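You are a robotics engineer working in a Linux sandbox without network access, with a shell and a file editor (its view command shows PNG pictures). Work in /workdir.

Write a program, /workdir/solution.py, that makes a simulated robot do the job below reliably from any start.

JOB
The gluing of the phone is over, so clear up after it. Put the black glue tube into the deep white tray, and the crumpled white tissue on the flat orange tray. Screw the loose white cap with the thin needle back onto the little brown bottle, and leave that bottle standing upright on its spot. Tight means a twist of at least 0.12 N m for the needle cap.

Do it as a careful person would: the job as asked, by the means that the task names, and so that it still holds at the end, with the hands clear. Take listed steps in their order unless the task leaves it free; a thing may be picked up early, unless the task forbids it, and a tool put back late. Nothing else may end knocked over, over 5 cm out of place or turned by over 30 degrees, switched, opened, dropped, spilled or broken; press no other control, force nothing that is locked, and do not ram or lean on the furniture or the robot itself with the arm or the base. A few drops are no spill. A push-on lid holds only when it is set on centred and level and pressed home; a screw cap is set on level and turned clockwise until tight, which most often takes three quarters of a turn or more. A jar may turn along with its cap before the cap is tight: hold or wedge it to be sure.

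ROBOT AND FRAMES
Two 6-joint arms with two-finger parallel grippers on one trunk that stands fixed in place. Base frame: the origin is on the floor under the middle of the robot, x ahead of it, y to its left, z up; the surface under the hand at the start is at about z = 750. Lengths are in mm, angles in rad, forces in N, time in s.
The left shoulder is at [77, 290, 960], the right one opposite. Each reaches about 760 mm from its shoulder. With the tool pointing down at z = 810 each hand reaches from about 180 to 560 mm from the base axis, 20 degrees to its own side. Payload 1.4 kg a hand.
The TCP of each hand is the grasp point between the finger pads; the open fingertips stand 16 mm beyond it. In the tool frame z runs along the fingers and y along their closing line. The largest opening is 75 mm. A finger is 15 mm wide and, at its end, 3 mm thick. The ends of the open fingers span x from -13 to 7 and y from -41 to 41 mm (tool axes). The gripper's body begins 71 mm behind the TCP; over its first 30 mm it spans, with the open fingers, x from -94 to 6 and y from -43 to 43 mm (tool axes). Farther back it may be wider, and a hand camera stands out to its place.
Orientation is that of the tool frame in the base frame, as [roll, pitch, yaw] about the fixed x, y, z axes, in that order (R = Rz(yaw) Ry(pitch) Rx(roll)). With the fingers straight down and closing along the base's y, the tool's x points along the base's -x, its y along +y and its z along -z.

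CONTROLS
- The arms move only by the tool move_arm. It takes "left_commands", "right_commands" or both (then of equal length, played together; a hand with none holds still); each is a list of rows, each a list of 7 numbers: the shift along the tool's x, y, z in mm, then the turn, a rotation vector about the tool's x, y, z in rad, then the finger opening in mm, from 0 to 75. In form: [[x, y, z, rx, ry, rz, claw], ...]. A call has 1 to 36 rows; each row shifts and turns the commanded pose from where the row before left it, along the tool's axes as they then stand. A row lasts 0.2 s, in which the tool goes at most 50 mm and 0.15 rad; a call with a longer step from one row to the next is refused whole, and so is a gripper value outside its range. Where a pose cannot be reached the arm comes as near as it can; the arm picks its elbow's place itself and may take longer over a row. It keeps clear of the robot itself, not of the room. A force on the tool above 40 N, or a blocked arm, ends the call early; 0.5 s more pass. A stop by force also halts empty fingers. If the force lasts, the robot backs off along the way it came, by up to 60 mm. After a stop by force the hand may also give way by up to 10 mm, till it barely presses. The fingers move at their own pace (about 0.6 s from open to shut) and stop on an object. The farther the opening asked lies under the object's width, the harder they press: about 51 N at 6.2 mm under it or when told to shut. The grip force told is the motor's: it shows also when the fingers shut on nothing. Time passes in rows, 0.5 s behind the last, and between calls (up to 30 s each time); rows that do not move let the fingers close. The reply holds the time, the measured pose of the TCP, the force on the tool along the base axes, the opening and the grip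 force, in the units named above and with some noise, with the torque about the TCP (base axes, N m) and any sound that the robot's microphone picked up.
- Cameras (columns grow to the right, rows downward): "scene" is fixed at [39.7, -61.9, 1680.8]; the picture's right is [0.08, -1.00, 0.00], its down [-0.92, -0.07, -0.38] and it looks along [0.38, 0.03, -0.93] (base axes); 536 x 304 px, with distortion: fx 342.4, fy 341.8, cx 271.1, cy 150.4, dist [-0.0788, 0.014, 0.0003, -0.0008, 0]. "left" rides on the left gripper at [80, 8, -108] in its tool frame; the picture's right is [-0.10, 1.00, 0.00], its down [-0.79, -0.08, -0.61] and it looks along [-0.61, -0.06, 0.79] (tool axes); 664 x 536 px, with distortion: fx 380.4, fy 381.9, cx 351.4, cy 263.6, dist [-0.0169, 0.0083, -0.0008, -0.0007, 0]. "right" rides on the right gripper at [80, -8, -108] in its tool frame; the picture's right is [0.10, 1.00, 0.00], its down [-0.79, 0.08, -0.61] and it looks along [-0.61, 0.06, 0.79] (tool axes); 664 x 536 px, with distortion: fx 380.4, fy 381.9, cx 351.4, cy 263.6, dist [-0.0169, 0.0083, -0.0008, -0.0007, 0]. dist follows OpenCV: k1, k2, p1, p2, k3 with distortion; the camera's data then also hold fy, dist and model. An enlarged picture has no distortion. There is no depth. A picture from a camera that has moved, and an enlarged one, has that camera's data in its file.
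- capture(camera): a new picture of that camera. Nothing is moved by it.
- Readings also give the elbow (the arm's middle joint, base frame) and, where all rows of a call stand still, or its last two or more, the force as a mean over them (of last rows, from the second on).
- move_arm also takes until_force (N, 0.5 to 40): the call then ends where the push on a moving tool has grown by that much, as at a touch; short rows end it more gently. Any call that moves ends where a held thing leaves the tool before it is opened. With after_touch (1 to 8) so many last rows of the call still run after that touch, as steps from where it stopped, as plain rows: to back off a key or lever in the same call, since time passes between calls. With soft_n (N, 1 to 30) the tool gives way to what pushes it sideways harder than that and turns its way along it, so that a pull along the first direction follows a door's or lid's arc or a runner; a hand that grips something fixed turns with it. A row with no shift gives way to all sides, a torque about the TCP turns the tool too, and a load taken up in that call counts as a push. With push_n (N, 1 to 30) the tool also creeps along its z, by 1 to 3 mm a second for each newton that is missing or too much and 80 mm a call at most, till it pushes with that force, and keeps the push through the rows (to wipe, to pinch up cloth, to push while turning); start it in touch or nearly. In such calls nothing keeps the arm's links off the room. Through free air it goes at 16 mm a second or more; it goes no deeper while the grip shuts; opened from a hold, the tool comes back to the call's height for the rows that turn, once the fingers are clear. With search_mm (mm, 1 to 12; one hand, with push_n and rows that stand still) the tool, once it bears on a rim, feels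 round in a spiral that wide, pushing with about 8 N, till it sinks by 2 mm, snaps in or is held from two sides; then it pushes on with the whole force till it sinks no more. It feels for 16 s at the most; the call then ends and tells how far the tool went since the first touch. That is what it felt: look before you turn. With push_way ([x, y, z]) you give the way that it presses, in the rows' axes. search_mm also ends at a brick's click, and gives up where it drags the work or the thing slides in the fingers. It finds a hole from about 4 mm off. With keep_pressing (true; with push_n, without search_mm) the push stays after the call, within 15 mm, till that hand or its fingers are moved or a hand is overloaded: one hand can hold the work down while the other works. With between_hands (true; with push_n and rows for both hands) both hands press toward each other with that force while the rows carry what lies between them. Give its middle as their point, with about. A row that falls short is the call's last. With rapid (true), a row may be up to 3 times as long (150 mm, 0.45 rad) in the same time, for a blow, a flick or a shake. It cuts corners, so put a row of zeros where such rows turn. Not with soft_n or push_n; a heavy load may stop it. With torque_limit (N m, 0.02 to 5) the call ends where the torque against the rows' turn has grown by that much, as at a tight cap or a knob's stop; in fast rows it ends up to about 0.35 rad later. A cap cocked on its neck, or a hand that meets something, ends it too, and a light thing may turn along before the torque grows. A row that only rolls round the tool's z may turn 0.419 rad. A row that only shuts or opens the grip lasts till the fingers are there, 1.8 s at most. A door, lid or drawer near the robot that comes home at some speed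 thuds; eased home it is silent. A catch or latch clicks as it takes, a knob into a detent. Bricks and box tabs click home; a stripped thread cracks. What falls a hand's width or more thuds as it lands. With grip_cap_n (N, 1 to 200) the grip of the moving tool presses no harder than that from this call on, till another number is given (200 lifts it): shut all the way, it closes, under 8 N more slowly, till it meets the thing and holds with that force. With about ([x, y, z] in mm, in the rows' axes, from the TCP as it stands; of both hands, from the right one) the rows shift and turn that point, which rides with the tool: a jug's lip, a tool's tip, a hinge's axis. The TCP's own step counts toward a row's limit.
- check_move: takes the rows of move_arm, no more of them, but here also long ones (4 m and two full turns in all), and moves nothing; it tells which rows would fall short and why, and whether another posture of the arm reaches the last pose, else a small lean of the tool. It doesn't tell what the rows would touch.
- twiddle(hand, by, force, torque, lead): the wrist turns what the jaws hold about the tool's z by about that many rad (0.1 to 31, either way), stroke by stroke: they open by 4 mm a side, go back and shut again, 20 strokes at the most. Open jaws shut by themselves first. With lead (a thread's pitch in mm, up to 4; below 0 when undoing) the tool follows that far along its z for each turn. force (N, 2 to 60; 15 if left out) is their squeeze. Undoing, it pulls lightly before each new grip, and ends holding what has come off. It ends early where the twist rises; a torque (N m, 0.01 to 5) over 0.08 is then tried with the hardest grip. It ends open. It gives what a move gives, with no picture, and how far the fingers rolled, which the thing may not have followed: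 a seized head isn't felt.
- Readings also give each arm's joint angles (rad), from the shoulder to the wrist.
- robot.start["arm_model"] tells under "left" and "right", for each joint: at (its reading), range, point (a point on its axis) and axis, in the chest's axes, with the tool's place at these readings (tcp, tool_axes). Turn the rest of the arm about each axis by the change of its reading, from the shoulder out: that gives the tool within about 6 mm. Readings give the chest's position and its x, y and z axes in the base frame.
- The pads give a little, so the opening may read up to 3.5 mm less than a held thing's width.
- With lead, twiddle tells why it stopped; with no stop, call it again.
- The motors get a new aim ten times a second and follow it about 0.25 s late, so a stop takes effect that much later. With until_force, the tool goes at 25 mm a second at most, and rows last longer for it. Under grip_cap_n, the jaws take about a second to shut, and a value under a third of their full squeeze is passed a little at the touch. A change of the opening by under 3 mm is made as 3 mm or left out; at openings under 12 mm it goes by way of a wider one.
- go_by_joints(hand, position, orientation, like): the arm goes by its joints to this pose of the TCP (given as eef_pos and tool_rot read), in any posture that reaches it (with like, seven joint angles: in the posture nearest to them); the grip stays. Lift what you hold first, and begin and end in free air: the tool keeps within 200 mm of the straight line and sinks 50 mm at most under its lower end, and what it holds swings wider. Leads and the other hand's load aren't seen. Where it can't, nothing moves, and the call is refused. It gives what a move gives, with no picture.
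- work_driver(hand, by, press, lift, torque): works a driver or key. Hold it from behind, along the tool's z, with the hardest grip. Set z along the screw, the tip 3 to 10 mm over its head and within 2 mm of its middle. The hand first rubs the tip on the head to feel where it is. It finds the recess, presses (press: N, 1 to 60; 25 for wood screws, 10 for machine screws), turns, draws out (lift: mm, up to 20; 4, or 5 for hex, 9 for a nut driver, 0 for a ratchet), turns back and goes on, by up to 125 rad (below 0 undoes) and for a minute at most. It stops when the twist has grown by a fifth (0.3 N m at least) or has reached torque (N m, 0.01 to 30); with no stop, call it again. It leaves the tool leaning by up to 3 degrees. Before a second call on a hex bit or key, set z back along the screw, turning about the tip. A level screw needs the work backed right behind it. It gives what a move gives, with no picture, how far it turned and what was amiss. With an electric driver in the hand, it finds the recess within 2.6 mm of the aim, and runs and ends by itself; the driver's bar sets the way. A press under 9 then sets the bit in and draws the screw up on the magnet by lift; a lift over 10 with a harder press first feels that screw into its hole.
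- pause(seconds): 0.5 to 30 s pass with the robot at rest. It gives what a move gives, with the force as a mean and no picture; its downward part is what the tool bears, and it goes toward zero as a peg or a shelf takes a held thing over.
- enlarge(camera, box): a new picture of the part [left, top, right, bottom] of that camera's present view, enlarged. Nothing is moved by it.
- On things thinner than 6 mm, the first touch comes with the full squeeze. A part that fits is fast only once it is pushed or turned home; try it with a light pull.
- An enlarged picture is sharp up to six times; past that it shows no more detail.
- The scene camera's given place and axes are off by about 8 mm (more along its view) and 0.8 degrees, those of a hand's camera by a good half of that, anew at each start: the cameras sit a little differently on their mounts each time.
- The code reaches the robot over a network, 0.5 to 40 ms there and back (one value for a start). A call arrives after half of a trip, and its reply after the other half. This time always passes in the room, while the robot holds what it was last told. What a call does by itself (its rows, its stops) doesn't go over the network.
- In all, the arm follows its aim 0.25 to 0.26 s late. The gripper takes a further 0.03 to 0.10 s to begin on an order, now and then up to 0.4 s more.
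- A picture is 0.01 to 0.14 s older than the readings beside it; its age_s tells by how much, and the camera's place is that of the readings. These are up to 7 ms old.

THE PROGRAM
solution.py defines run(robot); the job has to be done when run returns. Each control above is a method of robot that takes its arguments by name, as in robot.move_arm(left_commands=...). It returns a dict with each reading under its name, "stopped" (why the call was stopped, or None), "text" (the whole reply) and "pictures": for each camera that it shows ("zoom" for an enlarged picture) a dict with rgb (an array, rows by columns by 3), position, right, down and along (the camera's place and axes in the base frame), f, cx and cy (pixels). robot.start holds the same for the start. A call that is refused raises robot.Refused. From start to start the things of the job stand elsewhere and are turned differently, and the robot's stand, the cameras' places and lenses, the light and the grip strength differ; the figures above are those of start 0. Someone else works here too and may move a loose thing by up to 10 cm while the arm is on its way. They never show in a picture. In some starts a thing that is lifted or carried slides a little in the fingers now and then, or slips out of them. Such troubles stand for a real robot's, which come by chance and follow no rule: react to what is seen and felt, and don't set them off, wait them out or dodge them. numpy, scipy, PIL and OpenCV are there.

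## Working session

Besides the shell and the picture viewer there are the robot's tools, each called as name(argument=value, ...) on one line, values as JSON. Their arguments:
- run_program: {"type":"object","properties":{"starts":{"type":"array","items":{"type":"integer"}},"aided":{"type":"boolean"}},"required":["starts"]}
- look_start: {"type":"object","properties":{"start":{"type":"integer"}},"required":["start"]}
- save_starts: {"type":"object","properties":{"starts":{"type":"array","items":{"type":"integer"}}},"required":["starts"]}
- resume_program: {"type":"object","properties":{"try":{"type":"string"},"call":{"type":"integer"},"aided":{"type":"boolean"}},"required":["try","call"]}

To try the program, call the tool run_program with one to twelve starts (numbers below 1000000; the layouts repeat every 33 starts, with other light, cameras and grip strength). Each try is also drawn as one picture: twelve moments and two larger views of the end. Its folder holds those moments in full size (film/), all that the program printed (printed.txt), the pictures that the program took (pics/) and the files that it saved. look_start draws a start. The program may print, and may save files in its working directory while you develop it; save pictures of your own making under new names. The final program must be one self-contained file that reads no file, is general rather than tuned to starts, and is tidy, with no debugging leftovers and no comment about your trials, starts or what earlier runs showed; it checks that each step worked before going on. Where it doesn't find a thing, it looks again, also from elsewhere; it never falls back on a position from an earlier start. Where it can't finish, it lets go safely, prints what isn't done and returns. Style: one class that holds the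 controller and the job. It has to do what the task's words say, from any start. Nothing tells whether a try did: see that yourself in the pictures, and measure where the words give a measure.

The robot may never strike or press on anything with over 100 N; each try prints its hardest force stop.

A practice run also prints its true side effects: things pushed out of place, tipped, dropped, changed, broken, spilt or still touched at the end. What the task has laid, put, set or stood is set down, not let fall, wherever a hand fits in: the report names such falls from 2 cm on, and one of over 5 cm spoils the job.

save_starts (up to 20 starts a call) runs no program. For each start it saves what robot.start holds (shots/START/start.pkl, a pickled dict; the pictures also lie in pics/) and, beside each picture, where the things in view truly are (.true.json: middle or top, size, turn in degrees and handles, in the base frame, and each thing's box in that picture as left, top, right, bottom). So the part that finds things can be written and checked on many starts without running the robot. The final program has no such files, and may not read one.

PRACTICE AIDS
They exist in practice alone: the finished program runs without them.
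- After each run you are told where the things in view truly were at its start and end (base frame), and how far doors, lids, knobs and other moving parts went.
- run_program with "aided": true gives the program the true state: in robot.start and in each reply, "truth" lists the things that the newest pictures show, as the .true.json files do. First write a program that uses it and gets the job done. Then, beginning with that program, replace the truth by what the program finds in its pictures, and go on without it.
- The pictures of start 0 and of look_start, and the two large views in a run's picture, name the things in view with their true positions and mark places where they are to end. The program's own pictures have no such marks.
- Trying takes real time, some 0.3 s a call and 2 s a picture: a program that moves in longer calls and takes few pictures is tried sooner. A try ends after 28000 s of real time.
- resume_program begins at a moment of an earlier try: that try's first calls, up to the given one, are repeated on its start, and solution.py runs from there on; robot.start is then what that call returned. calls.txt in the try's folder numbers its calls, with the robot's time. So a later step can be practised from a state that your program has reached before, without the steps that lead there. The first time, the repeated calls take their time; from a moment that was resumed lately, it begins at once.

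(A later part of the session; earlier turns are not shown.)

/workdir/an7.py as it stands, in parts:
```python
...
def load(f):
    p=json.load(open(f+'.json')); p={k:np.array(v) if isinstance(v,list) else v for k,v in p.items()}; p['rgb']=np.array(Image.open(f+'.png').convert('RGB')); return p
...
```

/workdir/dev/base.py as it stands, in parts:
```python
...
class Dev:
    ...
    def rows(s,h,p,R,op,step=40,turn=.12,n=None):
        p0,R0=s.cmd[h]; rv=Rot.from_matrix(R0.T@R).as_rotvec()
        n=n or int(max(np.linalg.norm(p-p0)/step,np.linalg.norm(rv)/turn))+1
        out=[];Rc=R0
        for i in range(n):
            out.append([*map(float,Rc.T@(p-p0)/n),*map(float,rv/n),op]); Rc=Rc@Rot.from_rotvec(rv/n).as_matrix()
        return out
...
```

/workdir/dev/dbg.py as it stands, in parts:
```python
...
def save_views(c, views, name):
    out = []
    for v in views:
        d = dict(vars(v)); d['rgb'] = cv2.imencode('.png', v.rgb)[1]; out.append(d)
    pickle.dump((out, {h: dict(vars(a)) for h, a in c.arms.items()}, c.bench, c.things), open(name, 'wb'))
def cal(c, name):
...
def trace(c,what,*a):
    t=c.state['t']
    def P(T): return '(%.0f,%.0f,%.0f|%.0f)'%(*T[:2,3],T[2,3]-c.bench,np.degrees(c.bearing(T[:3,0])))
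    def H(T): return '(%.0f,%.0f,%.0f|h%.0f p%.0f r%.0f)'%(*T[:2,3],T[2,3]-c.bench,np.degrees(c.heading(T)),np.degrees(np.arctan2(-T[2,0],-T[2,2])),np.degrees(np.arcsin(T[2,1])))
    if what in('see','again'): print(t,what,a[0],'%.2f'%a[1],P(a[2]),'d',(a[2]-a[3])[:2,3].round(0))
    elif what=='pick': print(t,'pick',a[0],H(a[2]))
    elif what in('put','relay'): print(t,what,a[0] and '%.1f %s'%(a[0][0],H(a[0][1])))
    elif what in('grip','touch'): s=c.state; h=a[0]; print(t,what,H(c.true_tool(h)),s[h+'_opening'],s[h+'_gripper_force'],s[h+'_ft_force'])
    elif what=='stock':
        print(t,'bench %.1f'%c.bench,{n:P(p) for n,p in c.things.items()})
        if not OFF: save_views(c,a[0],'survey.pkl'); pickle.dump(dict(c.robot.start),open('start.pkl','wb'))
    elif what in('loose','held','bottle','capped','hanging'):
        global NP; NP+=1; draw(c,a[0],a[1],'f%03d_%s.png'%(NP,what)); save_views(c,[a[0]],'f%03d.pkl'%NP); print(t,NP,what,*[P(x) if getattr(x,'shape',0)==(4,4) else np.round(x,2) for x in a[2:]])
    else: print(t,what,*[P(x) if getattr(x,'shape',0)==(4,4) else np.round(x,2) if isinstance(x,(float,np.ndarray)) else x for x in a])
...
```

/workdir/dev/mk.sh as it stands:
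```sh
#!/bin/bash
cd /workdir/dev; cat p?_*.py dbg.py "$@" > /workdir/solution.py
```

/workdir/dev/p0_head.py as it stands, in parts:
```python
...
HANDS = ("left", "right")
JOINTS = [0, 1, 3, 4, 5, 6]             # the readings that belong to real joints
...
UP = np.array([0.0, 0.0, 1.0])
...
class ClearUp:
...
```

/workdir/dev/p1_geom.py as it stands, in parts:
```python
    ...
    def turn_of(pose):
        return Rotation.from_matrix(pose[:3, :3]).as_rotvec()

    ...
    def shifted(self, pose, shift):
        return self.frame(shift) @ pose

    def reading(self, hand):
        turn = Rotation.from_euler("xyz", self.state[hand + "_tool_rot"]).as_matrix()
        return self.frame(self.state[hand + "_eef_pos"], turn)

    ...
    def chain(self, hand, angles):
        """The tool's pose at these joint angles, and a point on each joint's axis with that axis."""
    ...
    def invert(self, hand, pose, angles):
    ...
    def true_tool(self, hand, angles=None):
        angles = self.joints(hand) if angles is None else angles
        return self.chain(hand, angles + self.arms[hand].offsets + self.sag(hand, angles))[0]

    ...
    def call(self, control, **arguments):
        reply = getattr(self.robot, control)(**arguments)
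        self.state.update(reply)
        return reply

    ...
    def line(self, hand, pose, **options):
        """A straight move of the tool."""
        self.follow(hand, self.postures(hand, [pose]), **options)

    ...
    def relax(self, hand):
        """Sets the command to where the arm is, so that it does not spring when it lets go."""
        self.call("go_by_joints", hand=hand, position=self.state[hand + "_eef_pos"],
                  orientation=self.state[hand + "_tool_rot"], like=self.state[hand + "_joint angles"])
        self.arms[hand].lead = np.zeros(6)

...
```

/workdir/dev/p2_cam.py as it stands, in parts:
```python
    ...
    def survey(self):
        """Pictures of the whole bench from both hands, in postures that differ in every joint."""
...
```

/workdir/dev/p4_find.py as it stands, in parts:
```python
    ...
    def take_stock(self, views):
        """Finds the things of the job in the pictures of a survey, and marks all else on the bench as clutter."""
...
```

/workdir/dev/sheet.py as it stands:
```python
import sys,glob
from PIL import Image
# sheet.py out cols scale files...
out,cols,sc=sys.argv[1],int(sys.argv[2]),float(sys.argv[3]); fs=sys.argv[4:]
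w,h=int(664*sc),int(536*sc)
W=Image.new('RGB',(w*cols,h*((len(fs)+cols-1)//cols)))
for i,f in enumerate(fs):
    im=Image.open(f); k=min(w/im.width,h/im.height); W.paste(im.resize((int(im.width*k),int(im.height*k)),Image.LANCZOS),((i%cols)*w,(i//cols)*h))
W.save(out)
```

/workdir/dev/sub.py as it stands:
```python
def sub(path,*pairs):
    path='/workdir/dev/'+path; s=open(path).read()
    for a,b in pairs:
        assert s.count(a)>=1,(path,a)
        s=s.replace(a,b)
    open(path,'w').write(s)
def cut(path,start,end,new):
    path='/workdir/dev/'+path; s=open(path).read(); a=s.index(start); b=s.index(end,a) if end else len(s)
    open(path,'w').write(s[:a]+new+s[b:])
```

run_program(starts=[0], aided=true)

```text
start 0: the program ran to its end; ended at 420 s after 308 calls; force stops 0; side effects: none; picture: runs/025_start0/film.png
truly, at the start (base frame, mm): black glue tube middle [321.0, 116.0, 760.0], turned -154.0 degrees; white tray top [521.0, 33.0, 753.0], turned 90.0 degrees; crumpled tissue middle [262.0, 240.0, 758.0]; silicone parts tray middle [238.0, -104.0, 755.0], turned 30.0 degrees; needle bottle middle [347.0, -251.0, 774.0], turned 59.0 degrees; cap of the black glue tube middle [270.0, 146.0, 766.0], turned -154.0 degrees; lid middle [538.0, -173.0, 860.0], turned -90.0 degrees; power supply plug middle [455.0, 225.0, 783.0], turned 90.0 degrees; alcohol pad tin middle [455.0, -255.0, 757.0], turned 90.0 degrees; needle cap middle [345.0, -63.0, 763.0], turned 93.0 degrees; lid middle [340.0, 320.0, 782.0], turned 90.0 degrees; alcohol bottle middle [538.0, -173.0, 806.0], turned -90.0 degrees; lid middle [552.0, -114.0, 831.0], turned -90.0 degrees; cleaning sponge middle [450.0, -350.0, 761.0]; solder paste jar middle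 [340.0, 320.0, 767.0], turned 90.0 degrees; big plastic cup middle [550.0, -239.0, 785.0], turned 90.0 degrees
truly, at the end (base frame, mm): black glue tube middle [522.0, 44.0, 764.0], turned -41.0 degrees; white tray top [521.0, 33.0, 753.0], turned 90.0 degrees; crumpled tissue middle [246.0, -97.0, 766.0]; silicone parts tray middle [238.0, -104.0, 755.0], turned 30.0 degrees; needle bottle middle [369.0, -257.0, 774.0], turned -21.0 degrees; lid middle [340.0, 320.0, 782.0], turned 90.0 degrees; lid middle [340.0, 380.0, 782.0], turned 90.0 degrees; needle cap middle [362.0, -276.0, 798.0], turned 100.0 degrees; solder paste jar middle [340.0, 320.0, 767.0], turned 90.0 degrees; solder mask jar middle [340.0, 380.0, 767.0], turned 90.0 degrees; lid middle [340.0, 440.0, 782.0], turned 90.0 degrees; power supply plug middle [455.0, 225.0, 783.0], turned 90.0 degrees; bench power supply middle [487.0, 368.0, 803.0], turned 90.0 degrees; cleaning sponge middle [450.0, -350.0, 761.0]; alcohol pad tin middle [455.0, -255.0, 757.0], turned 90.0 degrees; power supply mains cord middle [481.0, 270.0, 763.0]
truly, parts that move: focus knob turns from -150 (shut) to 150 (open) degrees: -0.8 at the start, -0.8 to -0.8 on the way, -0.8 at the end; fan switch slides from 0 (shut) to 6 (open) mm: 0 at the start, 0 to 0 on the way, 0 at the end; fan rotor turns from 0 (shut) to 360 (open) degrees: 0 at the start, 0 to 0 on the way, 0 at the end
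  0.07 45.46] 0.9 2.32
315.8 stroke -217.19
316.5 43 bottle [ 350.59 -253.05  744.53] 0.69 1.34
316.5 44 capped [ 0.03  0.08 45.42] 0.97 2.29
327.8 45 bottle [ 350.64 -255.17  743.77] 0.96 1.37
327.8 46 capped [ 0.03  0.01 45.26] 0.79 2.39
329.3 47 bottle [ 350.7  -254.89  743.89] 0.95 1.41
329.3 48 capped [ 0.05  0.07 45.18] 0.87 2.34
330.4 49 bottle [ 350.66 -254.97  743.96] 0.91 1.36
330.4 50 capped [ 0.02  0.18 45.07] 0.83 2.35
333.8 grip (352,-254,62|h70 p0 r0) 17.2 51.3 [-1.1, -0.6, 1.6]
333.8 51 bottle [ 350.68 -254.59  743.87] 0.89 1.32
333.8 52 capped [ 0.01  0.23 45.24] 0.86 2.21
341.0 stroke -177.04
341.7 53 bottle [ 352.76 -252.92  743.92] 0.98 1.29
341.7 54 capped [ 0.02  0.03 44.11] 0.96 2.34
352.9 55 bottle [ 352.4  -254.72  743.64] 0.98 1.34
352.9 56 capped [-0.04 -0.12 44.2 ] 0.85 2.42
355.4 57 bottle [ 351.77 -254.51  743.59] 0.95 1.44
355.4 58 capped [ 0.   -0.08 44.01] 0.87 2.54
359.5 59 bottle [ 351.88 -254.65  744.13] 0.95 1.42
359.5 60 capped [-0.07 -0.07 43.99] 0.8 2.49
366.7 grip (353,-252,61|h70 p0 r0) 17.2 50.7 [4.4, 0.6, -0.1]
366.7 61 bottle [ 351.56 -253.89  744.43] 0.96 1.36
366.7 62 capped [-0.02  0.06 44.03] 0.87 2.34
373.9 stroke -177.25
374.6 63 bottle [ 361.1  -255.92  744.09] 0.72 1.33
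374.6 64 capped [-0.19 -0.6  43.67] 0.97 2.46
376.1 65 held [ 0.2  -0.01 -0.98 -5.59  0.84 17.31] 0.47 1.85
376.1 66 hanging [ 0.5   0.51 42.4 ] 0.38
Setback: the cap has come off the bottle
376.1 67 held [ 0.21 -0.01 -0.98 -5.06  0.79 16.34] 0.56 1.91
391.6 68 held [ 0.19 -0.02 -0.98 -5.95  1.26 18.13] 0.53 1.9
391.6 69 bottle [ 361.54 -264.44  746.86] 0.29 1.29
392.9 see bottle 1.01 (357,-256,0|-7) d [-4. -0.]
Setback: the bottle has been moved
392.9 70 held [ 0.24 -0.02 -0.97 -5.65  1.   15.41] 0.43 1.88
Setback: the cap is not seen in the fingers
392.9 71 held [ 0.14 -0.02 -0.99 -6.52  1.36 19.29] 0.44 1.86
Setback: the cap is not seen in the fingers
392.9 72 held [ 0.29 -0.02 -0.96 -7.21  1.14 17.77] 0.43 1.87
Setback: the cap is not seen in the fingers
392.9 73 held [ 0.19 -0.02 -0.98 -6.54  1.32 19.07] 0.47 1.86
395.1 74 held [ 0.18 -0.02 -0.98 -7.77  1.43 21.25] 0.52 1.88
395.1 75 bottle [ 359.2  -263.19  744.81] 0.33 1.27
396.4 see bottle 1.02 (355,-255,0|-10) d [-2.  1.]
Setback: the bottle has been moved
396.4 76 held [ 0.2  -0.01 -0.98 -9.03  1.44 21.35] 0.43 1.93
Setback: the cap is not seen in the fingers
409.0 touch (359,-258,60|h-107 p-1 r2) 17.2 51.0 [-0.1, 0.5, -0.4]
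Not done: the cap is not tight on the standing bottle
```

```bash
cd /workdir; head -c 5000 runs/025_start0/printed.txt; ls runs/025_start0 | grep png | tr '\n' ' '
```

```text
57.1 bench 743.4 {'glue tube': '(309,118,0|148)', 'tissue': '(252,242,0|33)', 'white tray': '(510,36,0|90)', 'orange tray': '(229,-103,0|31)', 'bottle': '(341,-252,0|-0)', 'needle cap': '(346,-47,3|57)'}
57.1 pick left (311,117,18|h-32 p0 r0)
77.3 see glue tube 0.89 (310,120,0|150) d [1. 2.]
79.2 see glue tube 0.89 (310,119,0|148) d [-1. -1.]
87.5 grip (309,119,20|h-32 p-0 r-0) 31.0 25.2 [-0.6, -0.7, -0.9]
88.8 put 0.9 (511,38,21|h82 p0 r0)
94.3 see white tray 0.50 (511,32,0|89) d [ 1. -4.]
96.4 see white tray 0.51 (514,40,0|90) d [3. 8.]
102.8 touch (513,42,20|h82 p-0 r-0) 31.0 25.5 [-2.1, 1.4, 0.2]
108.4 see glue tube 0.83 (515,42,0|-98) d [1. 2.]
108.4 see white tray 0.62 (514,33,0|90) d [ 0. -8.]
108.4 pick left (253,243,18|h48 p0 r0)
114.0 see tissue 0.73 (252,243,0|34) d [0. 1.]
115.8 see tissue 0.65 (242,350,0|29) d [-10. 107.]
125.7 see tissue 0.86 (252,243,0|34) d [-0.  0.]
140.6 grip (254,244,23|h49 p-0 r-0) 25.4 2.8 [0.5, -0.8, -2.3]
141.9 put 0.0 (231,-102,18|h31 p0 r0)
146.3 see orange tray 0.52 (216,-66,0|34) d [-13.  37.]
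156.8 see orange tray 0.83 (230,-103,0|31) d [0. 0.]
161.9 see orange tray 0.61 (240,-100,0|-58) d [11.  2.]
170.8 touch (240,-100,27|h-58 p-1 r-0) 25.4 2.4 [-0.9, -0.3, 0.4]
177.7 see tissue 0.74 (240,-97,0|-60) d [ 2. -1.]
177.7 see orange tray 0.67 (230,-103,0|-149) d [-10.  -2.]
177.7 pick right (348,-45,20|h57 p2 r0)
187.0 1 loose (347,-48,1|57) 0.86 2.35
188.4 2 loose (345,-47,3|52) 0.86 2.1
189.7 3 loose (345,-47,3|61) 0.83 2.18
190.7 4 loose (345,-47,3|60) 0.9 2.27
197.1 grip (345,-45,19|h50 p2 r0) 17.5 50.8 [-1.5, -2.7, 1.7]
198.4 5 held [-0.35 -0.07 -0.93  3.26  0.72 14.27] 0.87 1.97
203.8 6 held [-0.36 -0.03 -0.93  2.62  0.59 14.45] 0.84 1.82
203.8 7 bottle [ 339.27 -250.73  743.76] 0.86 1.96
207.0 8 held [-0.35 -0.02 -0.93  2.67  0.52 14.32] 0.83 1.75
207.0 9 bottle [ 339.1  -251.32  744.4 ] 0.93 1.69
212.9 10 held [-0.35 -0.02 -0.93  2.8   0.48 14.13] 0.83 1.93
212.9 11 bottle [ 339.05 -250.87  744.3 ] 0.9 1.58
218.6 12 held [-0.35 -0.   -0.94  2.67  0.4  13.89] 0.77 1.86
218.6 13 bottle [ 339.1  -251.2   744.69] 0.91 1.64
224.3 14 held [-0.35 -0.   -0.94  2.51  0.4  14.05] 0.82 1.87
224.3 15 bottle [ 338.77 -251.14  743.94] 0.88 1.57
230.1 16 held [-0.35 -0.   -0.94  2.49  0.43 14.06] 0.81 1.85
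230.1 17 bottle [ 338.9  -250.78  744.04] 0.92 1.68
237.9 18 held [-0.35 -0.   -0.94  2.48  0.42 14.08] 0.83 1.92
237.9 19 bottle [ 343.99 -249.95  743.65] 0.89 1.63
237.9 set on [ 2.44  0.37 49.11]
Setback: the cap did not go over the neck
239.2 20 held [-0.35 -0.   -0.94  2.42  0.38 14.13] 0.82 1.83
241.0 21 held [-0.36 -0.   -0.93  2.29  0.41 14.53] 0.81 1.81
241.0 22 bottle [ 343.03 -249.8   743.59] 0.92 1.73
246.9 23 held [-0.35 -0.   -0.94  2.37  0.39 14.22] 0.82 1.84
246.9 24 bottle [ 343.08 -249.88  743.92] 0.92 1.76
252.7 25 held [-0.35 -0.   -0.94  2.46  0.38 14.11] 0.82 1.82
252.7 26 bottle [ 342.8  -249.54  744.38] 0.95 1.73
256.7 27 held [-0.35 -0.   -0.94  2.48  0.41 14.09] 0.82 1.87
256.7 28 bottle [ 342.17 -250.27  744.31] 0.92 1.54
262.6 29 held [-0.35 -0.   -0.94  2.52  0.39 14.06] 0.81 1.85
262.6 30 bottle [ 342.06 -249.9   744.34] 0.9 1.67
268.3 31 held [-0.35 -0.   -0.94  2.51  0.39 14.06] 0.83 1.84
268.3 32 bottle [ 341.75 -250.16  744.13] 0.88 1.61
270.6 33 held [-0.35 -0.   -0.94  2.4   0.39 14.18] 0.83 1.86
270.6 34 bottle [ 344.45 -248.92  743.28] 0.91 1.55
270.6 set on [-0.01 -0.06 46.05]
279.5 stroke -206.07
291.8 35 bottle [ 340.55 -255.73  744.07] 0.77 1.37
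291.8 36 capped [ 0.15 -0.4  45.97] 0.84 2.47
295.2 37 bottle [ 340.2  -256.15  744.36] 1.0 1.47
295.2 38 capped [ 0.07 -0.15 45.87] 0.84 2.52
298.4 39 bottle [ 340.27 -256.15  744.44] 0.99 1.47
298.4 40 capped [ 0.03 -0.12 45.82] 0.86 2.47
306.5 grip (339,-255,61|h-250 p0 r0) 17.2 51.1 [2.5, 1.3, 0.3]
306.5 41 bottle [ 339.81 -256.45  745.29] 1.0 1.37
306.5 42 capped [-0.12  0.07 45.46] 0.9 2.32
315.8 stroke -217.19
316.5 43 bottle [ 350.59 -253.05  744.53] 0.69 1.34
316.5 44 capped [ 0.03  0.08 45.42] 0.97 2.29
327.8 45 bottle [ 350.64 -255.17  743.77] 0.96 1.37
327.8 46 capped [ 0.03  0.01 45.26] 0.79 2.39
329.3 47 bottle [ 350.7  -254.89  743.89] 0.95 1.41
329.3 48 capped [ 0.05  0.07 45.18] 0.87 2.34
330.4 49 bottle [ 350.66 -254.97  743.96] 0.91 1.36
330.4 50 capped [ 0.02  0.18 45.07] 0.83 2.35
333.8 grip (352,-254,62|h70 p0 r0) 17.2 51.3 [-1.1, -0.6, 1.6]
333.8 51 bottle [ 350.68 -254.59  743.87] 0.89 1.32
333.8 52 capped [ 0.01  0.23 45.24] 0.86 2.21
341.0 stroke -177.04
341.7 53 bottle [ 352.76 -252.92  743.92] 0.98 1.29
341.7 54 capped [ 0.02  0.03 44.11] 0.96 2.34
352.9 55 bottle [ 352.4  -254.72  743.64] 0.98 1.34
352.9 56 capped [-0.04 -0.12 44.2 ] 0.85 2.42
355.4 57 bottle [ 351.77 -254.51  743.59] 0.95 1.44
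355.4 58 capped [ 0.   -0.08 44.01] 0.87 2.54
359.5 59 bottle [ 351.88 -254.65  744.13] 0.95 1.42
359.5 60 capped [-0.07 -0.07 43.99] 0.8 2.49
366.7 grip (353,-252,61|h70 p0 r0) 17.2 50.7 [4.4, 0.6, -0.1]
366.7 61 bottle [ 351.56 -253.89  744.43] 0.96 1.36
366.7 62 cappf001_loose.png f002_loose.png f003_loose.png f004_loose.png f005_held.png f006_held.png f007_bottle.png f008_held.png f009_bottle.png f010_held.png f011_bottle.png f012_held.png f013_bottle.png f014_held.png f015_bottle.png f016_held.png f017_bottle.png f018_held.png f019_bottle.png f020_held.png f021_held.png f022_bottle.png f023_held.png f024_bottle.png f025_held.png f026_bottle.png f027_held.png f028_bottle.png f029_held.png f030_bottle.png f031_held.png f032_bottle.png f033_held.png f034_bottle.png f035_bottle.png f036_capped.png f037_bottle.png f038_capped.png f039_bottle.png f040_capped.png f041_bottle.png f042_capped.png f043_bottle.png f044_capped.png f045_bottle.png f046_capped.png f047_bottle.png f048_capped.png f049_bottle.png f050_capped.png f051_bottle.png f052_capped.png f053_bottle.png f054_capped.png f055_bottle.png f056_capped.png f057_bottle.png f058_capped.png f059_bottle.png f060_capped.png f061_bottle.png f062_capped.png f063_bottle.png f064_capped.png f065_held.png f066_hanging.png f067_held.png f068_held.png f069_bottle.png f070_held.png f071_held.png f072_held.png f073_held.png f074_held.png f075_bottle.png f076_held.png film.png 
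```

View /workdir/runs/025_start0/film.png

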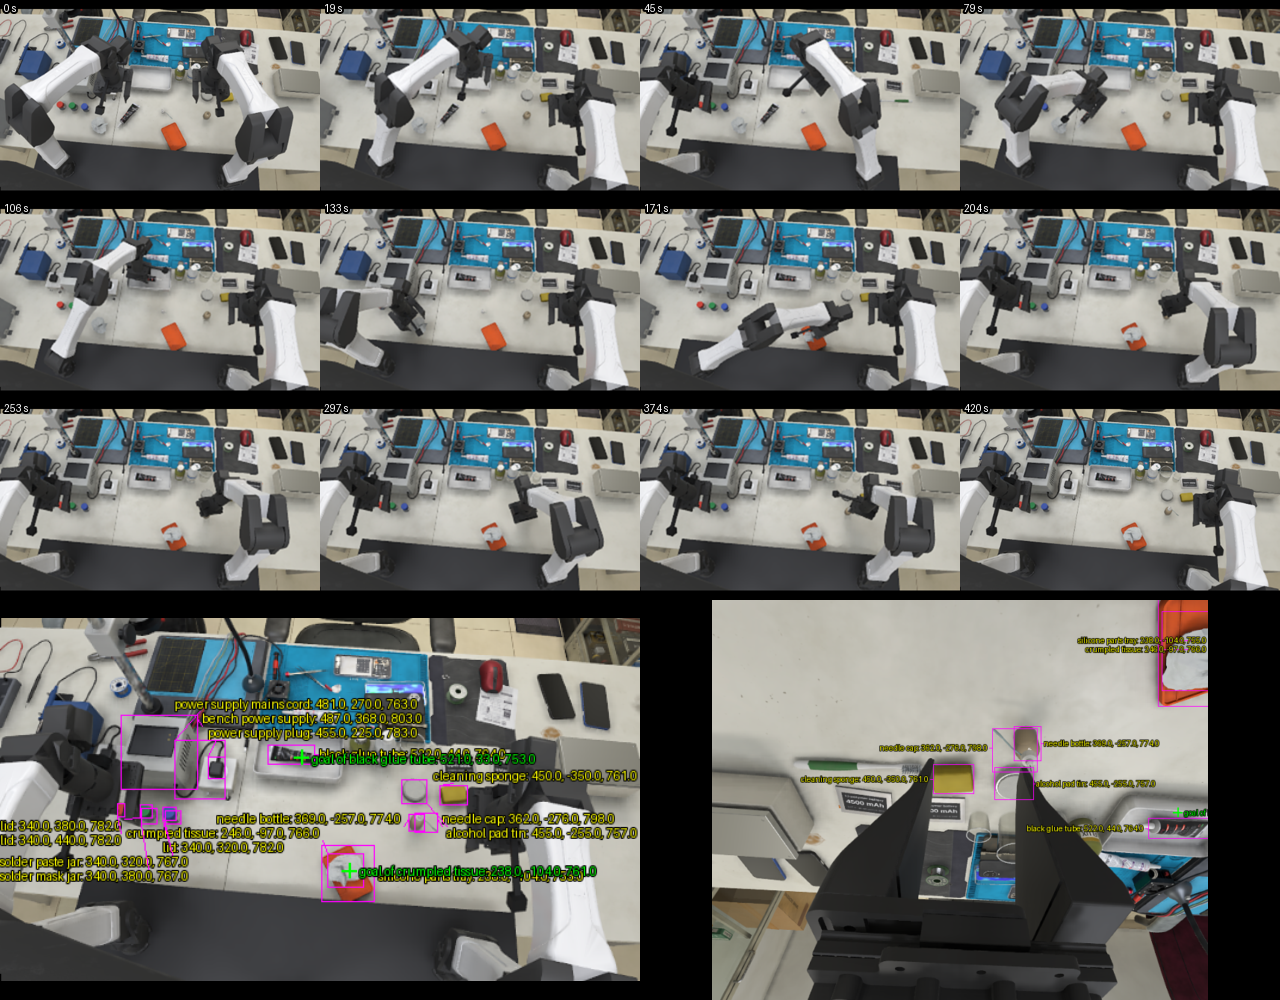

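```bash
cd /workdir; R=runs/025_start0; python dev/sheet.py s.png 4 0.6 $R/f016_held.png $R/f018_held.png $R/f033_held.png $R/f042_capped.png $R/f044_capped.png $R/f052_capped.png $R/f054_capped.png $R/f062_capped.png $R/f064_capped.png $R/f066_hanging.png $R/f069_bottle.png $R/f076_held.png
```

```text
(no output)
```

View /workdir/s.png

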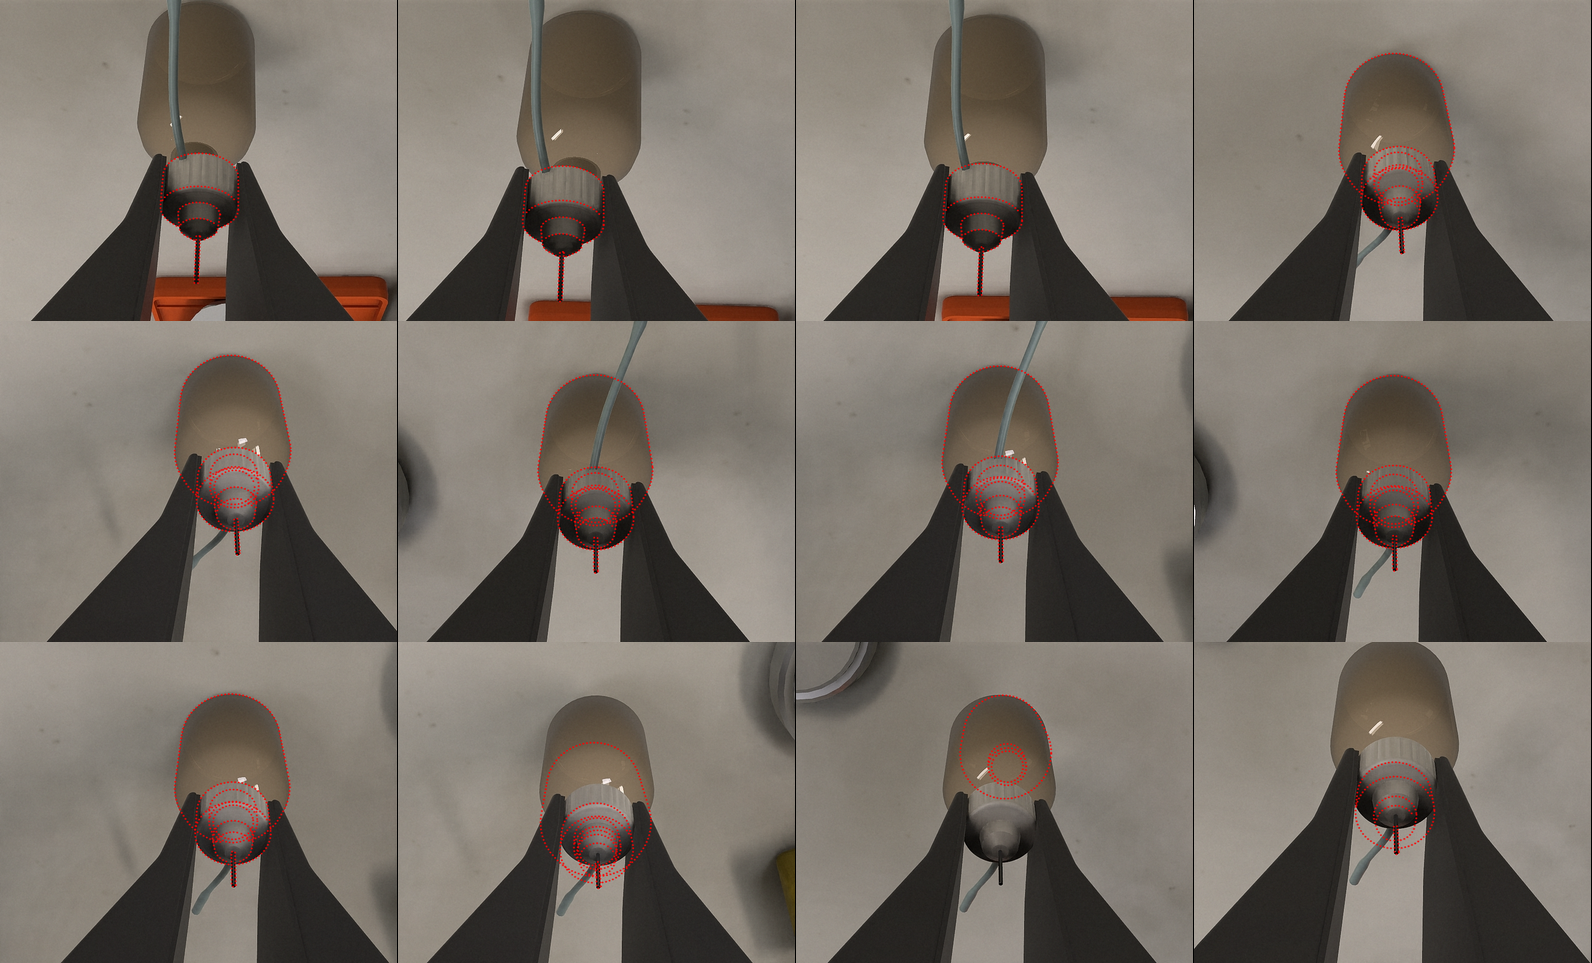

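```bash
cd /workdir; grep -n " 19[6-9]\.\| 20[0-7]\." runs/025_start0/calls.txt; cat >> dev/dbg.py <<'E'
def resume(robot,run,snap):
    now=dict(robot.start); robot.start=pickle.load(open(f'/workdir/runs/{run}/start.pkl','rb'))
    c=ClearUp(robot); c.state.update(now)
    vs,arms,c.bench,things=pickle.load(open(f'/workdir/runs/{run}/survey.pkl','rb'))[:4]
    for h in HANDS: vars(c.arms[h]).update(arms[h])
    vs=[Bag(**d) for d in vs]
    for v in vs: v.rgb=cv2.imdecode(v.rgb,1)
    if os.path.exists(f'/workdir/runs/{run}/clutter.pkl'): c.clutter=pickle.load(open(f'/workdir/runs/{run}/clutter.pkl','rb'))
    else: c.take_stock(vs)
    _,arms,c.bench,c.things,*more=pickle.load(open(f'/workdir/runs/{run}/{snap}.pkl','rb'))
    for h in HANDS: vars(c.arms[h]).update(arms[h])
    if more: vars(c).update(more[0])
    return c
import os
E
python - <<'E'
exec(open('/workdir/dev/sub.py').read())
sub('dbg.py',("c.bench, c.things), open","c.bench, c.things, dict(strap=c.strap,tight=c.tight)), open"),
("pickle.dump(dict(c.robot.start),open('start.pkl','wb'))","pickle.dump(dict(c.robot.start),open('start.pkl','wb')); pickle.dump(c.clutter,open('clutter.pkl','wb'))"))
E
cat > dev/e18.py <<'E'
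def run(robot):
    c=resume(robot,'025_start0','f007'); h='right'; arm=c.arms[h]
    rec=[]
    def raw(cmd_from,cmd_to,n=2,rest=2):
        step=np.linalg.inv(c.chain(h,cmd_from)[0])@c.chain(h,cmd_to)[0]; turn=c.turn_of(step); rows=[]
        for k in range(n): rows.append([*(cv2.Rodrigues(-turn*k/n)[0]@step[:3,3]/n).tolist(),*(turn/n).tolist(),float(arm.opening)])
        c.call('move_arm',right_commands=rows+[[0.]*6+[float(arm.opening)]]*rest)
    def q(): return c.invert(h,c.reading(h),np.array(c.state[h+'_joint angles'])[JOINTS])[0]
    c.line(h,c.shifted(c.true_tool(h),30*UP),rest=1)
    c.relax(h); cmd=q(); q0=cmd.copy()
    rng=np.random.default_rng(0)
    seq=[s*0.0015*np.ones(6) for s in [1]*12+[-1]*20+[1]*16]
    for d in seq:
        raw(cmd,cmd+d); cmd=cmd+d
        T,P,A=c.chain(h,q()); J=np.r_[np.cross(A,T[:3,3]-P).T/1000,A.T]
        tau=J.T@np.r_[c.state[h+'_ft_force'],c.state[h+'_torque']]
        rec.append(np.r_[cmd-q0,q()-q0,tau])
    pickle.dump(np.array(rec),open('rec.pkl','wb'))
E
dev/mk.sh e18.py
```

```text
124:124 196.0 s move_arm
125:125 197.1 s move_arm
126:126 198.4 s move_arm
127:127 198.5 s enlarge
128:128 203.8 s move_arm
129:129 203.8 s enlarge
130:130 205.1 s move_arm
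131:131 206.1 s move_arm
132:132 207.0 s move_arm
133:133 207.0 s enlarge
```

resume_program(try="025_start0", call=129, aided=true)

```text
start 0: the program ran to its end; ended at 279 s after 50 calls; force stops 0; side effects: needle bottle/cap is still touched; picture: runs/026_start0/film.png
truly, at the start (base frame, mm): black glue tube middle [321.0, 116.0, 760.0], turned -154.0 degrees; white tray top [521.0, 33.0, 753.0], turned 90.0 degrees; crumpled tissue middle [262.0, 240.0, 758.0]; silicone parts tray middle [238.0, -104.0, 755.0], turned 30.0 degrees; needle bottle middle [347.0, -251.0, 774.0], turned 59.0 degrees; cap of the black glue tube middle [270.0, 146.0, 766.0], turned -154.0 degrees; lid middle [538.0, -173.0, 860.0], turned -90.0 degrees; power supply plug middle [455.0, 225.0, 783.0], turned 90.0 degrees; alcohol pad tin middle [455.0, -255.0, 757.0], turned 90.0 degrees; needle cap middle [345.0, -63.0, 763.0], turned 93.0 degrees; lid middle [340.0, 320.0, 782.0], turned 90.0 degrees; alcohol bottle middle [538.0, -173.0, 806.0], turned -90.0 degrees; lid middle [552.0, -114.0, 831.0], turned -90.0 degrees; cleaning sponge middle [450.0, -350.0, 761.0]; solder paste jar middle [340.0, 320.0, 767.0], turned 90.0 degrees; big plastic cup middle [550.0, -239.0, 785.0], turned 90.0 degrees
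truly, at the end (base frame, mm): black glue tube middle [522.0, 44.0, 764.0], turned -41.0 degrees; white tray top [521.0, 33.0, 753.0], turned 90.0 degrees; crumpled tissue middle [246.0, -97.0, 766.0]; silicone parts tray middle [238.0, -104.0, 755.0], turned 30.0 degrees; needle bottle middle [347.0, -251.0, 774.0], turned 59.0 degrees; needle cap middle [352.0, -272.0, 864.0], turned 157.0 degrees; alcohol pad tin middle [455.0, -255.0, 757.0], turned 90.0 degrees; lid middle [340.0, 320.0, 782.0], turned 90.0 degrees; lid middle [340.0, 380.0, 782.0], turned 90.0 degrees; lid middle [538.0, -173.0, 860.0], turned -90.0 degrees; solder paste jar middle [340.0, 320.0, 767.0], turned 90.0 degrees; alcohol bottle middle [538.0, -173.0, 806.0], turned -90.0 degrees; big plastic cup middle [550.0, -239.0, 785.0], turned 90.0 degrees; solder mask jar middle [340.0, 380.0, 767.0], turned 90.0 degrees; lid middle [340.0, 440.0, 782.0], turned 90.0 degrees; small plastic cup middle [548.0, -300.0, 770.0], turned 90.0 degrees
truly, parts that move: focus knob turns from -150 (shut) to 150 (open) degrees: -0.8 at the start, -0.8 to -0.8 on the way, -0.8 at the end; fan switch slides from 0 (shut) to 6 (open) mm: 0 at the start, 0 to 0 on the way, 0 at the end; fan rotor turns from 0 (shut) to 360 (open) degrees: 0 at the start, 0 to 0 on the way, 0 at the end
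```

```bash
cd /workdir; cat > /tmp/a.py <<'E'
import pickle,numpy as np
np.set_printoptions(precision=1,suppress=True,linewidth=170)
r=pickle.load(open('runs/026_start0/rec.pkl','rb'))
lag=r[:,:6]-r[:,6:12]
for a,l in zip(r,lag): print('%5.1f'%(a[0]*1e3),'lag',l*1e3,'tau',np.round(a[12:],2).tolist())
for j in range(6): 
    p=np.polyfit(lag[:,j],r[:,12+j],1); print(j,p,np.std(r[:,12+j]-np.polyval(p,lag[:,j])))
E
python /tmp/a.py
```

```text
  1.5 lag [ 2.3 -0.2  2.7 -2.1  2.5  1.7] tau [-0.08, -0.0, 0.01, 0.03, 0.06, 0.0]
  3.0 lag [ 3.7  1.6  3.8 -0.6  4.   3.1] tau [-0.03, -0.5, -0.91, -0.46, -0.05, -0.08]
  4.5 lag [ 4.4  3.3  4.3 -0.1  5.   4.5] tau [0.01, -0.29, -0.75, -0.45, -0.09, -0.08]
  6.0 lag [ 1.9  4.4  1.7 -3.   1.8  1.8] tau [0.13, -0.37, -0.33, -0.01, -0.1, -0.07]
  7.5 lag [ 3.4  5.8  3.  -1.1  3.3  3.3] tau [-0.02, -0.2, -0.6, -0.35, -0.03, -0.07]
  9.0 lag [ 2.2  8.5 -3.4  4.1  6.1  4.2] tau [-0.24, -0.36, -1.03, -0.62, 0.06, -0.14]
 10.5 lag [ 3.8  6.3  0.2 -8.1  6.9  5.4] tau [0.08, 0.06, 0.18, 0.11, -0.03, -0.01]
 12.0 lag [ 1.8  4.8  1.7 -6.3  3.5  4.8] tau [-0.26, 0.28, 0.71, 0.39, 0.19, 0.05]
 13.5 lag [ 0.2  7.3  2.4 -4.9  6.   5.1] tau [0.03, -0.32, -0.42, -0.13, -0.03, -0.07]
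 15.0 lag [ 1.6  7.1  2.6 -1.   4.9 -0.6] tau [-0.2, -0.29, -0.29, -0.02, 0.11, 0.02]
 16.5 lag [4.5 8.5 0.2 0.7 7.7 2.5] tau [-0.1, -0.25, -0.37, -0.13, 0.06, -0.03]
 18.0 lag [ 0.9  4.8  1.8 -3.7  4.5  0.3] tau [-0.25, 0.26, 0.84, 0.55, 0.22, 0.04]
 16.5 lag [ 0.4  4.8 -1.  -3.7  3.4 -0.9] tau [-0.04, 0.07, 0.18, 0.11, -0.0, 0.02]
 15.0 lag [-0.8  2.9 -2.1 -2.2  2.5 -3.1] tau [0.11, 0.15, 0.05, -0.05, -0.05, -0.04]
 13.5 lag [-0.9  1.  -3.2 -4.3  1.  -3.1] tau [0.05, 0.39, 0.48, 0.15, -0.03, 0.03]
 12.0 lag [-2.  -0.7 -4.  -6.4 -0.5 -4.1] tau [-0.04, 0.2, 0.34, 0.14, 0.04, 0.03]
 10.5 lag [-2.9 -2.1 -4.6 -3.5 -2.9 -6.9] tau [-0.02, -0.04, -0.11, -0.03, -0.09, 0.05]
  9.0 lag [ 1.  -2.9 -6.3 -4.7 -0.9 -1.8] tau [0.07, -0.01, -0.07, -0.07, -0.0, 0.01]
  7.5 lag [-0.4 -5.  -5.  -8.6 -2.4 -3.2] tau [0.02, 0.57, 0.72, 0.25, 0.04, 0.06]
  6.0 lag [ 0.8 -5.8 -1.7 -8.4 -1.2 -4.7] tau [0.22, 0.32, 0.48, 0.17, -0.09, 0.03]
  4.5 lag [-1.7 -6.2 -2.3 -5.6 -3.3 -7.4] tau [-0.12, 0.61, 0.41, -0.09, 0.09, 0.0]
  3.0 lag [ 0.4 -7.7 -3.3 -6.4 -0.3 -7.1] tau [-0.13, 0.4, 0.16, -0.18, 0.11, -0.01]
  1.5 lag [ 4.3 -4.9 -1.9 -2.9  0.7 -1.3] tau [0.03, 0.17, -0.08, -0.2, -0.03, 0.01]
  0.0 lag [ 3.1 -5.3 -4.7 -4.4 -0.8 -2.5] tau [0.25, 0.6, 0.99, 0.4, -0.06, 0.11]
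 -1.5 lag [-0.7 -8.4 -3.6 -3.4 -2.6 -5.5] tau [-0.06, 0.47, 0.58, 0.15, 0.04, 0.03]
 -3.0 lag [ 1.3 -8.3 -2.9 -4.8 -1.8 -3.2] tau [0.1, 0.45, 0.83, 0.42, -0.0, 0.12]
 -4.5 lag [ -0.2 -11.9   0.8  -7.3  -1.6  -3.7] tau [0.02, 0.5, 0.53, 0.08, 0.06, 0.01]
 -6.0 lag [  1.2 -12.6  -0.7  -6.7  -0.2  -4.6] tau [-0.0, 0.63, 0.81, 0.25, 0.08, 0.06]
 -7.5 lag [-1.  -9.2 -0.6 -0.9 -1.9 -4. ] tau [-0.07, 0.24, -0.36, -0.49, 0.08, -0.1]
 -9.0 lag [ 0.4 -6.7 -2.  -1.9  0.  -4.7] tau [0.13, 0.37, 0.1, -0.18, -0.06, 0.0]
-10.5 lag [-0.8 -8.1 -3.2 -3.9 -1.5 -5.9] tau [0.03, 0.12, -0.18, -0.26, -0.02, -0.01]
-12.0 lag [ -0.2 -10.7   0.6  -6.6  -2.3  -8.4] tau [0.08, 0.47, 0.41, 0.02, 0.03, 0.01]
-10.5 lag [ 1.9 -8.4  0.6 -3.5 -1.2 -3.8] tau [-0.09, 0.24, 0.54, 0.31, 0.05, 0.08]
 -9.0 lag [ 3.  -6.7  2.4 -2.3  0.3 -2.7] tau [-0.03, 0.17, -0.12, -0.23, 0.04, -0.02]
 -7.5 lag [ 3.6 -5.7  4.  -0.8  1.8 -0.1] tau [0.26, 0.07, 0.21, 0.15, -0.12, -0.0]
 -6.0 lag [ 4.6 -3.1  4.3  1.   3.3  1. ] tau [-0.02, -0.15, -0.87, -0.67, -0.04, -0.13]
 -4.5 lag [ 3.9 -1.3  2.6 -2.8  4.5  1.4] tau [-0.23, -0.12, -0.37, -0.27, 0.12, -0.07]
 -3.0 lag [ 6.8 -0.6  1.1  0.1  7.4  2.9] tau [-0.25, -0.29, -0.78, -0.45, 0.09, -0.07]
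 -1.5 lag [ 1.6  1.4  2.3 -0.3  2.8  0.3] tau [0.09, -0.14, -0.3, -0.21, -0.06, -0.08]
  0.0 lag [2.8 2.9 3.8 1.4 4.3 1.4] tau [-0.21, -0.03, -0.04, -0.04, 0.13, -0.05]
  1.5 lag [4.1 3.1 0.4 1.3 3.7 1.8] tau [0.06, 0.09, 0.22, 0.14, 0.01, 0.02]
  3.0 lag [6.1 4.5 2.1 1.5 4.9 4.2] tau [0.21, -0.09, 0.01, 0.02, -0.14, -0.03]
  4.5 lag [ 3.4  6.2  0.6 -1.6  1.9 -0.1] tau [-0.0, -0.13, -0.01, 0.11, -0.02, 0.01]
  6.0 lag [5.3 7.5 1.9 0.2 3.4 1.8] tau [-0.15, -0.54, -0.7, -0.25, 0.04, -0.05]
  7.5 lag [5.1 6.3 1.  0.4 5.3 2. ] tau [0.06, 0.09, 0.48, 0.32, -0.06, 0.03]
  9.0 lag [ 3.1  7.5 -1.4  1.9  1.4  0.1] tau [-0.3, -0.09, -0.03, -0.01, 0.21, -0.06]
 10.5 lag [ 5.   8.5 -0.4  1.6  4.3  2.8] tau [-0.25, -0.47, -0.8, -0.35, 0.15, -0.12]
 12.0 lag [ 7.4  9.7 -1.1 -1.1  6.4  6.5] tau [-0.01, -0.01, 0.49, 0.39, 0.02, 0.01]
0 [-5.6 -0. ] 0.13765931254371594
1 [-35.3   0.1] 0.21497070001284146
2 [-74.9   0. ] 0.47240038196113043
3 [-44.7  -0.1] 0.24546065453168775
4 [2. 0.] 0.08379593415930639
5 [-7.2 -0. ] 0.052011627175124114
```

```bash
cd /workdir; cat > dev/e18.py <<'E'
def run(robot):
    c=resume(robot,'025_start0','f007'); h='right'; arm=c.arms[h]
    rec=[]
    def raw(cmd_from,cmd_to,n=2,rest=2):
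        step=np.linalg.inv(c.chain(h,cmd_from)[0])@c.chain(h,cmd_to)[0]; turn=c.turn_of(step); rows=[]
        for k in range(n): rows.append([*(cv2.Rodrigues(-turn*k/n)[0]@step[:3,3]/n).tolist(),*(turn/n).tolist(),float(arm.opening)])
        c.call('move_arm',right_commands=rows+[[0.]*6+[float(arm.opening)]]*rest)
    def q(): return c.invert(h,c.reading(h),np.array(c.state[h+'_joint angles'])[JOINTS])[0]
    for k in range(6):
        c.call('pause',seconds=.5); s=c.state
        print(s[h+'_eef_pos'],s[h+'_tool_rot'],s[h+'_joint angles'])
    c.line(h,c.shifted(c.true_tool(h),30*UP),rest=1)
    c.relax(h); cmd=np.array(c.state[h+'_joint angles'])[JOINTS]; q0=cmd.copy()
    seq=[s*0.0015*np.ones(6) for s in [1]*12+[-1]*20+[1]*16]
    for d in seq:
        raw(cmd,cmd+d); cmd=cmd+d
        T,P,A=c.chain(h,q()); J=np.r_[np.cross(A,T[:3,3]-P).T/1000,A.T]
        tau=J.T@np.r_[c.state[h+'_ft_force'],c.state[h+'_torque']]
        rec.append(np.r_[cmd-q0,np.array(c.state[h+'_joint angles'])[JOINTS]-q0,tau,q()-q0])
    pickle.dump(np.array(rec),open('rec.pkl','wb'))
E
dev/mk.sh e18.py; cat runs/025_start0/pics/003_left.json | head -c 600
```

```text
{"position": [145.0, 236.4, 1073.4], "right": [-0.161, 0.987, -0.0014], "down": [0.7342, 0.1207, 0.6681], "along": [0.6596, 0.1065, -0.744], "f": 380.4, "cx": 351.4, "cy": 263.6, "fy": 381.9, "dist": [-0.0169, 0.0083, -0.0008, -0.0007, 0], "model": "radial", "age_s": 0.042}
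```

resume_program(try="025_start0", call=129, aided=true)

```text
start 0: the program ran to its end; ended at 286 s after 56 calls; force stops 0; side effects: needle bottle/cap is still touched; picture: runs/027_start0/film.png
truly, at the start (base frame, mm): black glue tube middle [321.0, 116.0, 760.0], turned -154.0 degrees; white tray top [521.0, 33.0, 753.0], turned 90.0 degrees; crumpled tissue middle [262.0, 240.0, 758.0]; silicone parts tray middle [238.0, -104.0, 755.0], turned 30.0 degrees; needle bottle middle [347.0, -251.0, 774.0], turned 59.0 degrees; cap of the black glue tube middle [270.0, 146.0, 766.0], turned -154.0 degrees; lid middle [538.0, -173.0, 860.0], turned -90.0 degrees; power supply plug middle [455.0, 225.0, 783.0], turned 90.0 degrees; alcohol pad tin middle [455.0, -255.0, 757.0], turned 90.0 degrees; needle cap middle [345.0, -63.0, 763.0], turned 93.0 degrees; lid middle [340.0, 320.0, 782.0], turned 90.0 degrees; alcohol bottle middle [538.0, -173.0, 806.0], turned -90.0 degrees; lid middle [552.0, -114.0, 831.0], turned -90.0 degrees; cleaning sponge middle [450.0, -350.0, 761.0]; solder paste jar middle [340.0, 320.0, 767.0], turned 90.0 degrees; big plastic cup middle [550.0, -239.0, 785.0], turned 90.0 degrees
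truly, at the end (base frame, mm): black glue tube middle [522.0, 44.0, 764.0], turned -41.0 degrees; white tray top [521.0, 33.0, 753.0], turned 90.0 degrees; crumpled tissue middle [246.0, -97.0, 766.0]; silicone parts tray middle [238.0, -104.0, 755.0], turned 30.0 degrees; needle bottle middle [347.0, -251.0, 774.0], turned 59.0 degrees; needle cap middle [354.0, -271.0, 864.0], turned 156.0 degrees; alcohol pad tin middle [455.0, -255.0, 757.0], turned 90.0 degrees; lid middle [340.0, 320.0, 782.0], turned 90.0 degrees; lid middle [340.0, 380.0, 782.0], turned 90.0 degrees; lid middle [538.0, -173.0, 860.0], turned -90.0 degrees; solder paste jar middle [340.0, 320.0, 767.0], turned 90.0 degrees; alcohol bottle middle [538.0, -173.0, 806.0], turned -90.0 degrees; big plastic cup middle [550.0, -239.0, 785.0], turned 90.0 degrees; solder mask jar middle [340.0, 380.0, 767.0], turned 90.0 degrees; lid middle [340.0, 440.0, 782.0], turned 90.0 degrees; small plastic cup middle [548.0, -300.0, 770.0], turned 90.0 degrees
[347.4, -257.0, 847.4] [-3.049, 0.356, -1.23] [0.08, 0.159, 0.0, 2.187, 0.794, 1.204, -1.813]
[347.3, -257.0, 847.4] [-3.049, 0.356, -1.23] [0.08, 0.159, 0.0, 2.187, 0.794, 1.204, -1.813]
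[347.3, -257.0, 847.3] [-3.049, 0.356, -1.23] [0.08, 0.159, 0.0, 2.187, 0.794, 1.204, -1.813]
[347.2, -257.0, 847.3] [-3.049, 0.356, -1.23] [0.08, 0.161, 0.0, 2.187, 0.794, 1.204, -1.813]
[347.2, -257.0, 847.3] [-3.049, 0.356, -1.23] [0.08, 0.161, 0.0, 2.187, 0.794, 1.203, -1.813]
[347.2, -257.0, 847.2] [-3.049, 0.356, -1.23] [0.08, 0.161, 0.0, 2.187, 0.794, 1.203, -1.813]
```

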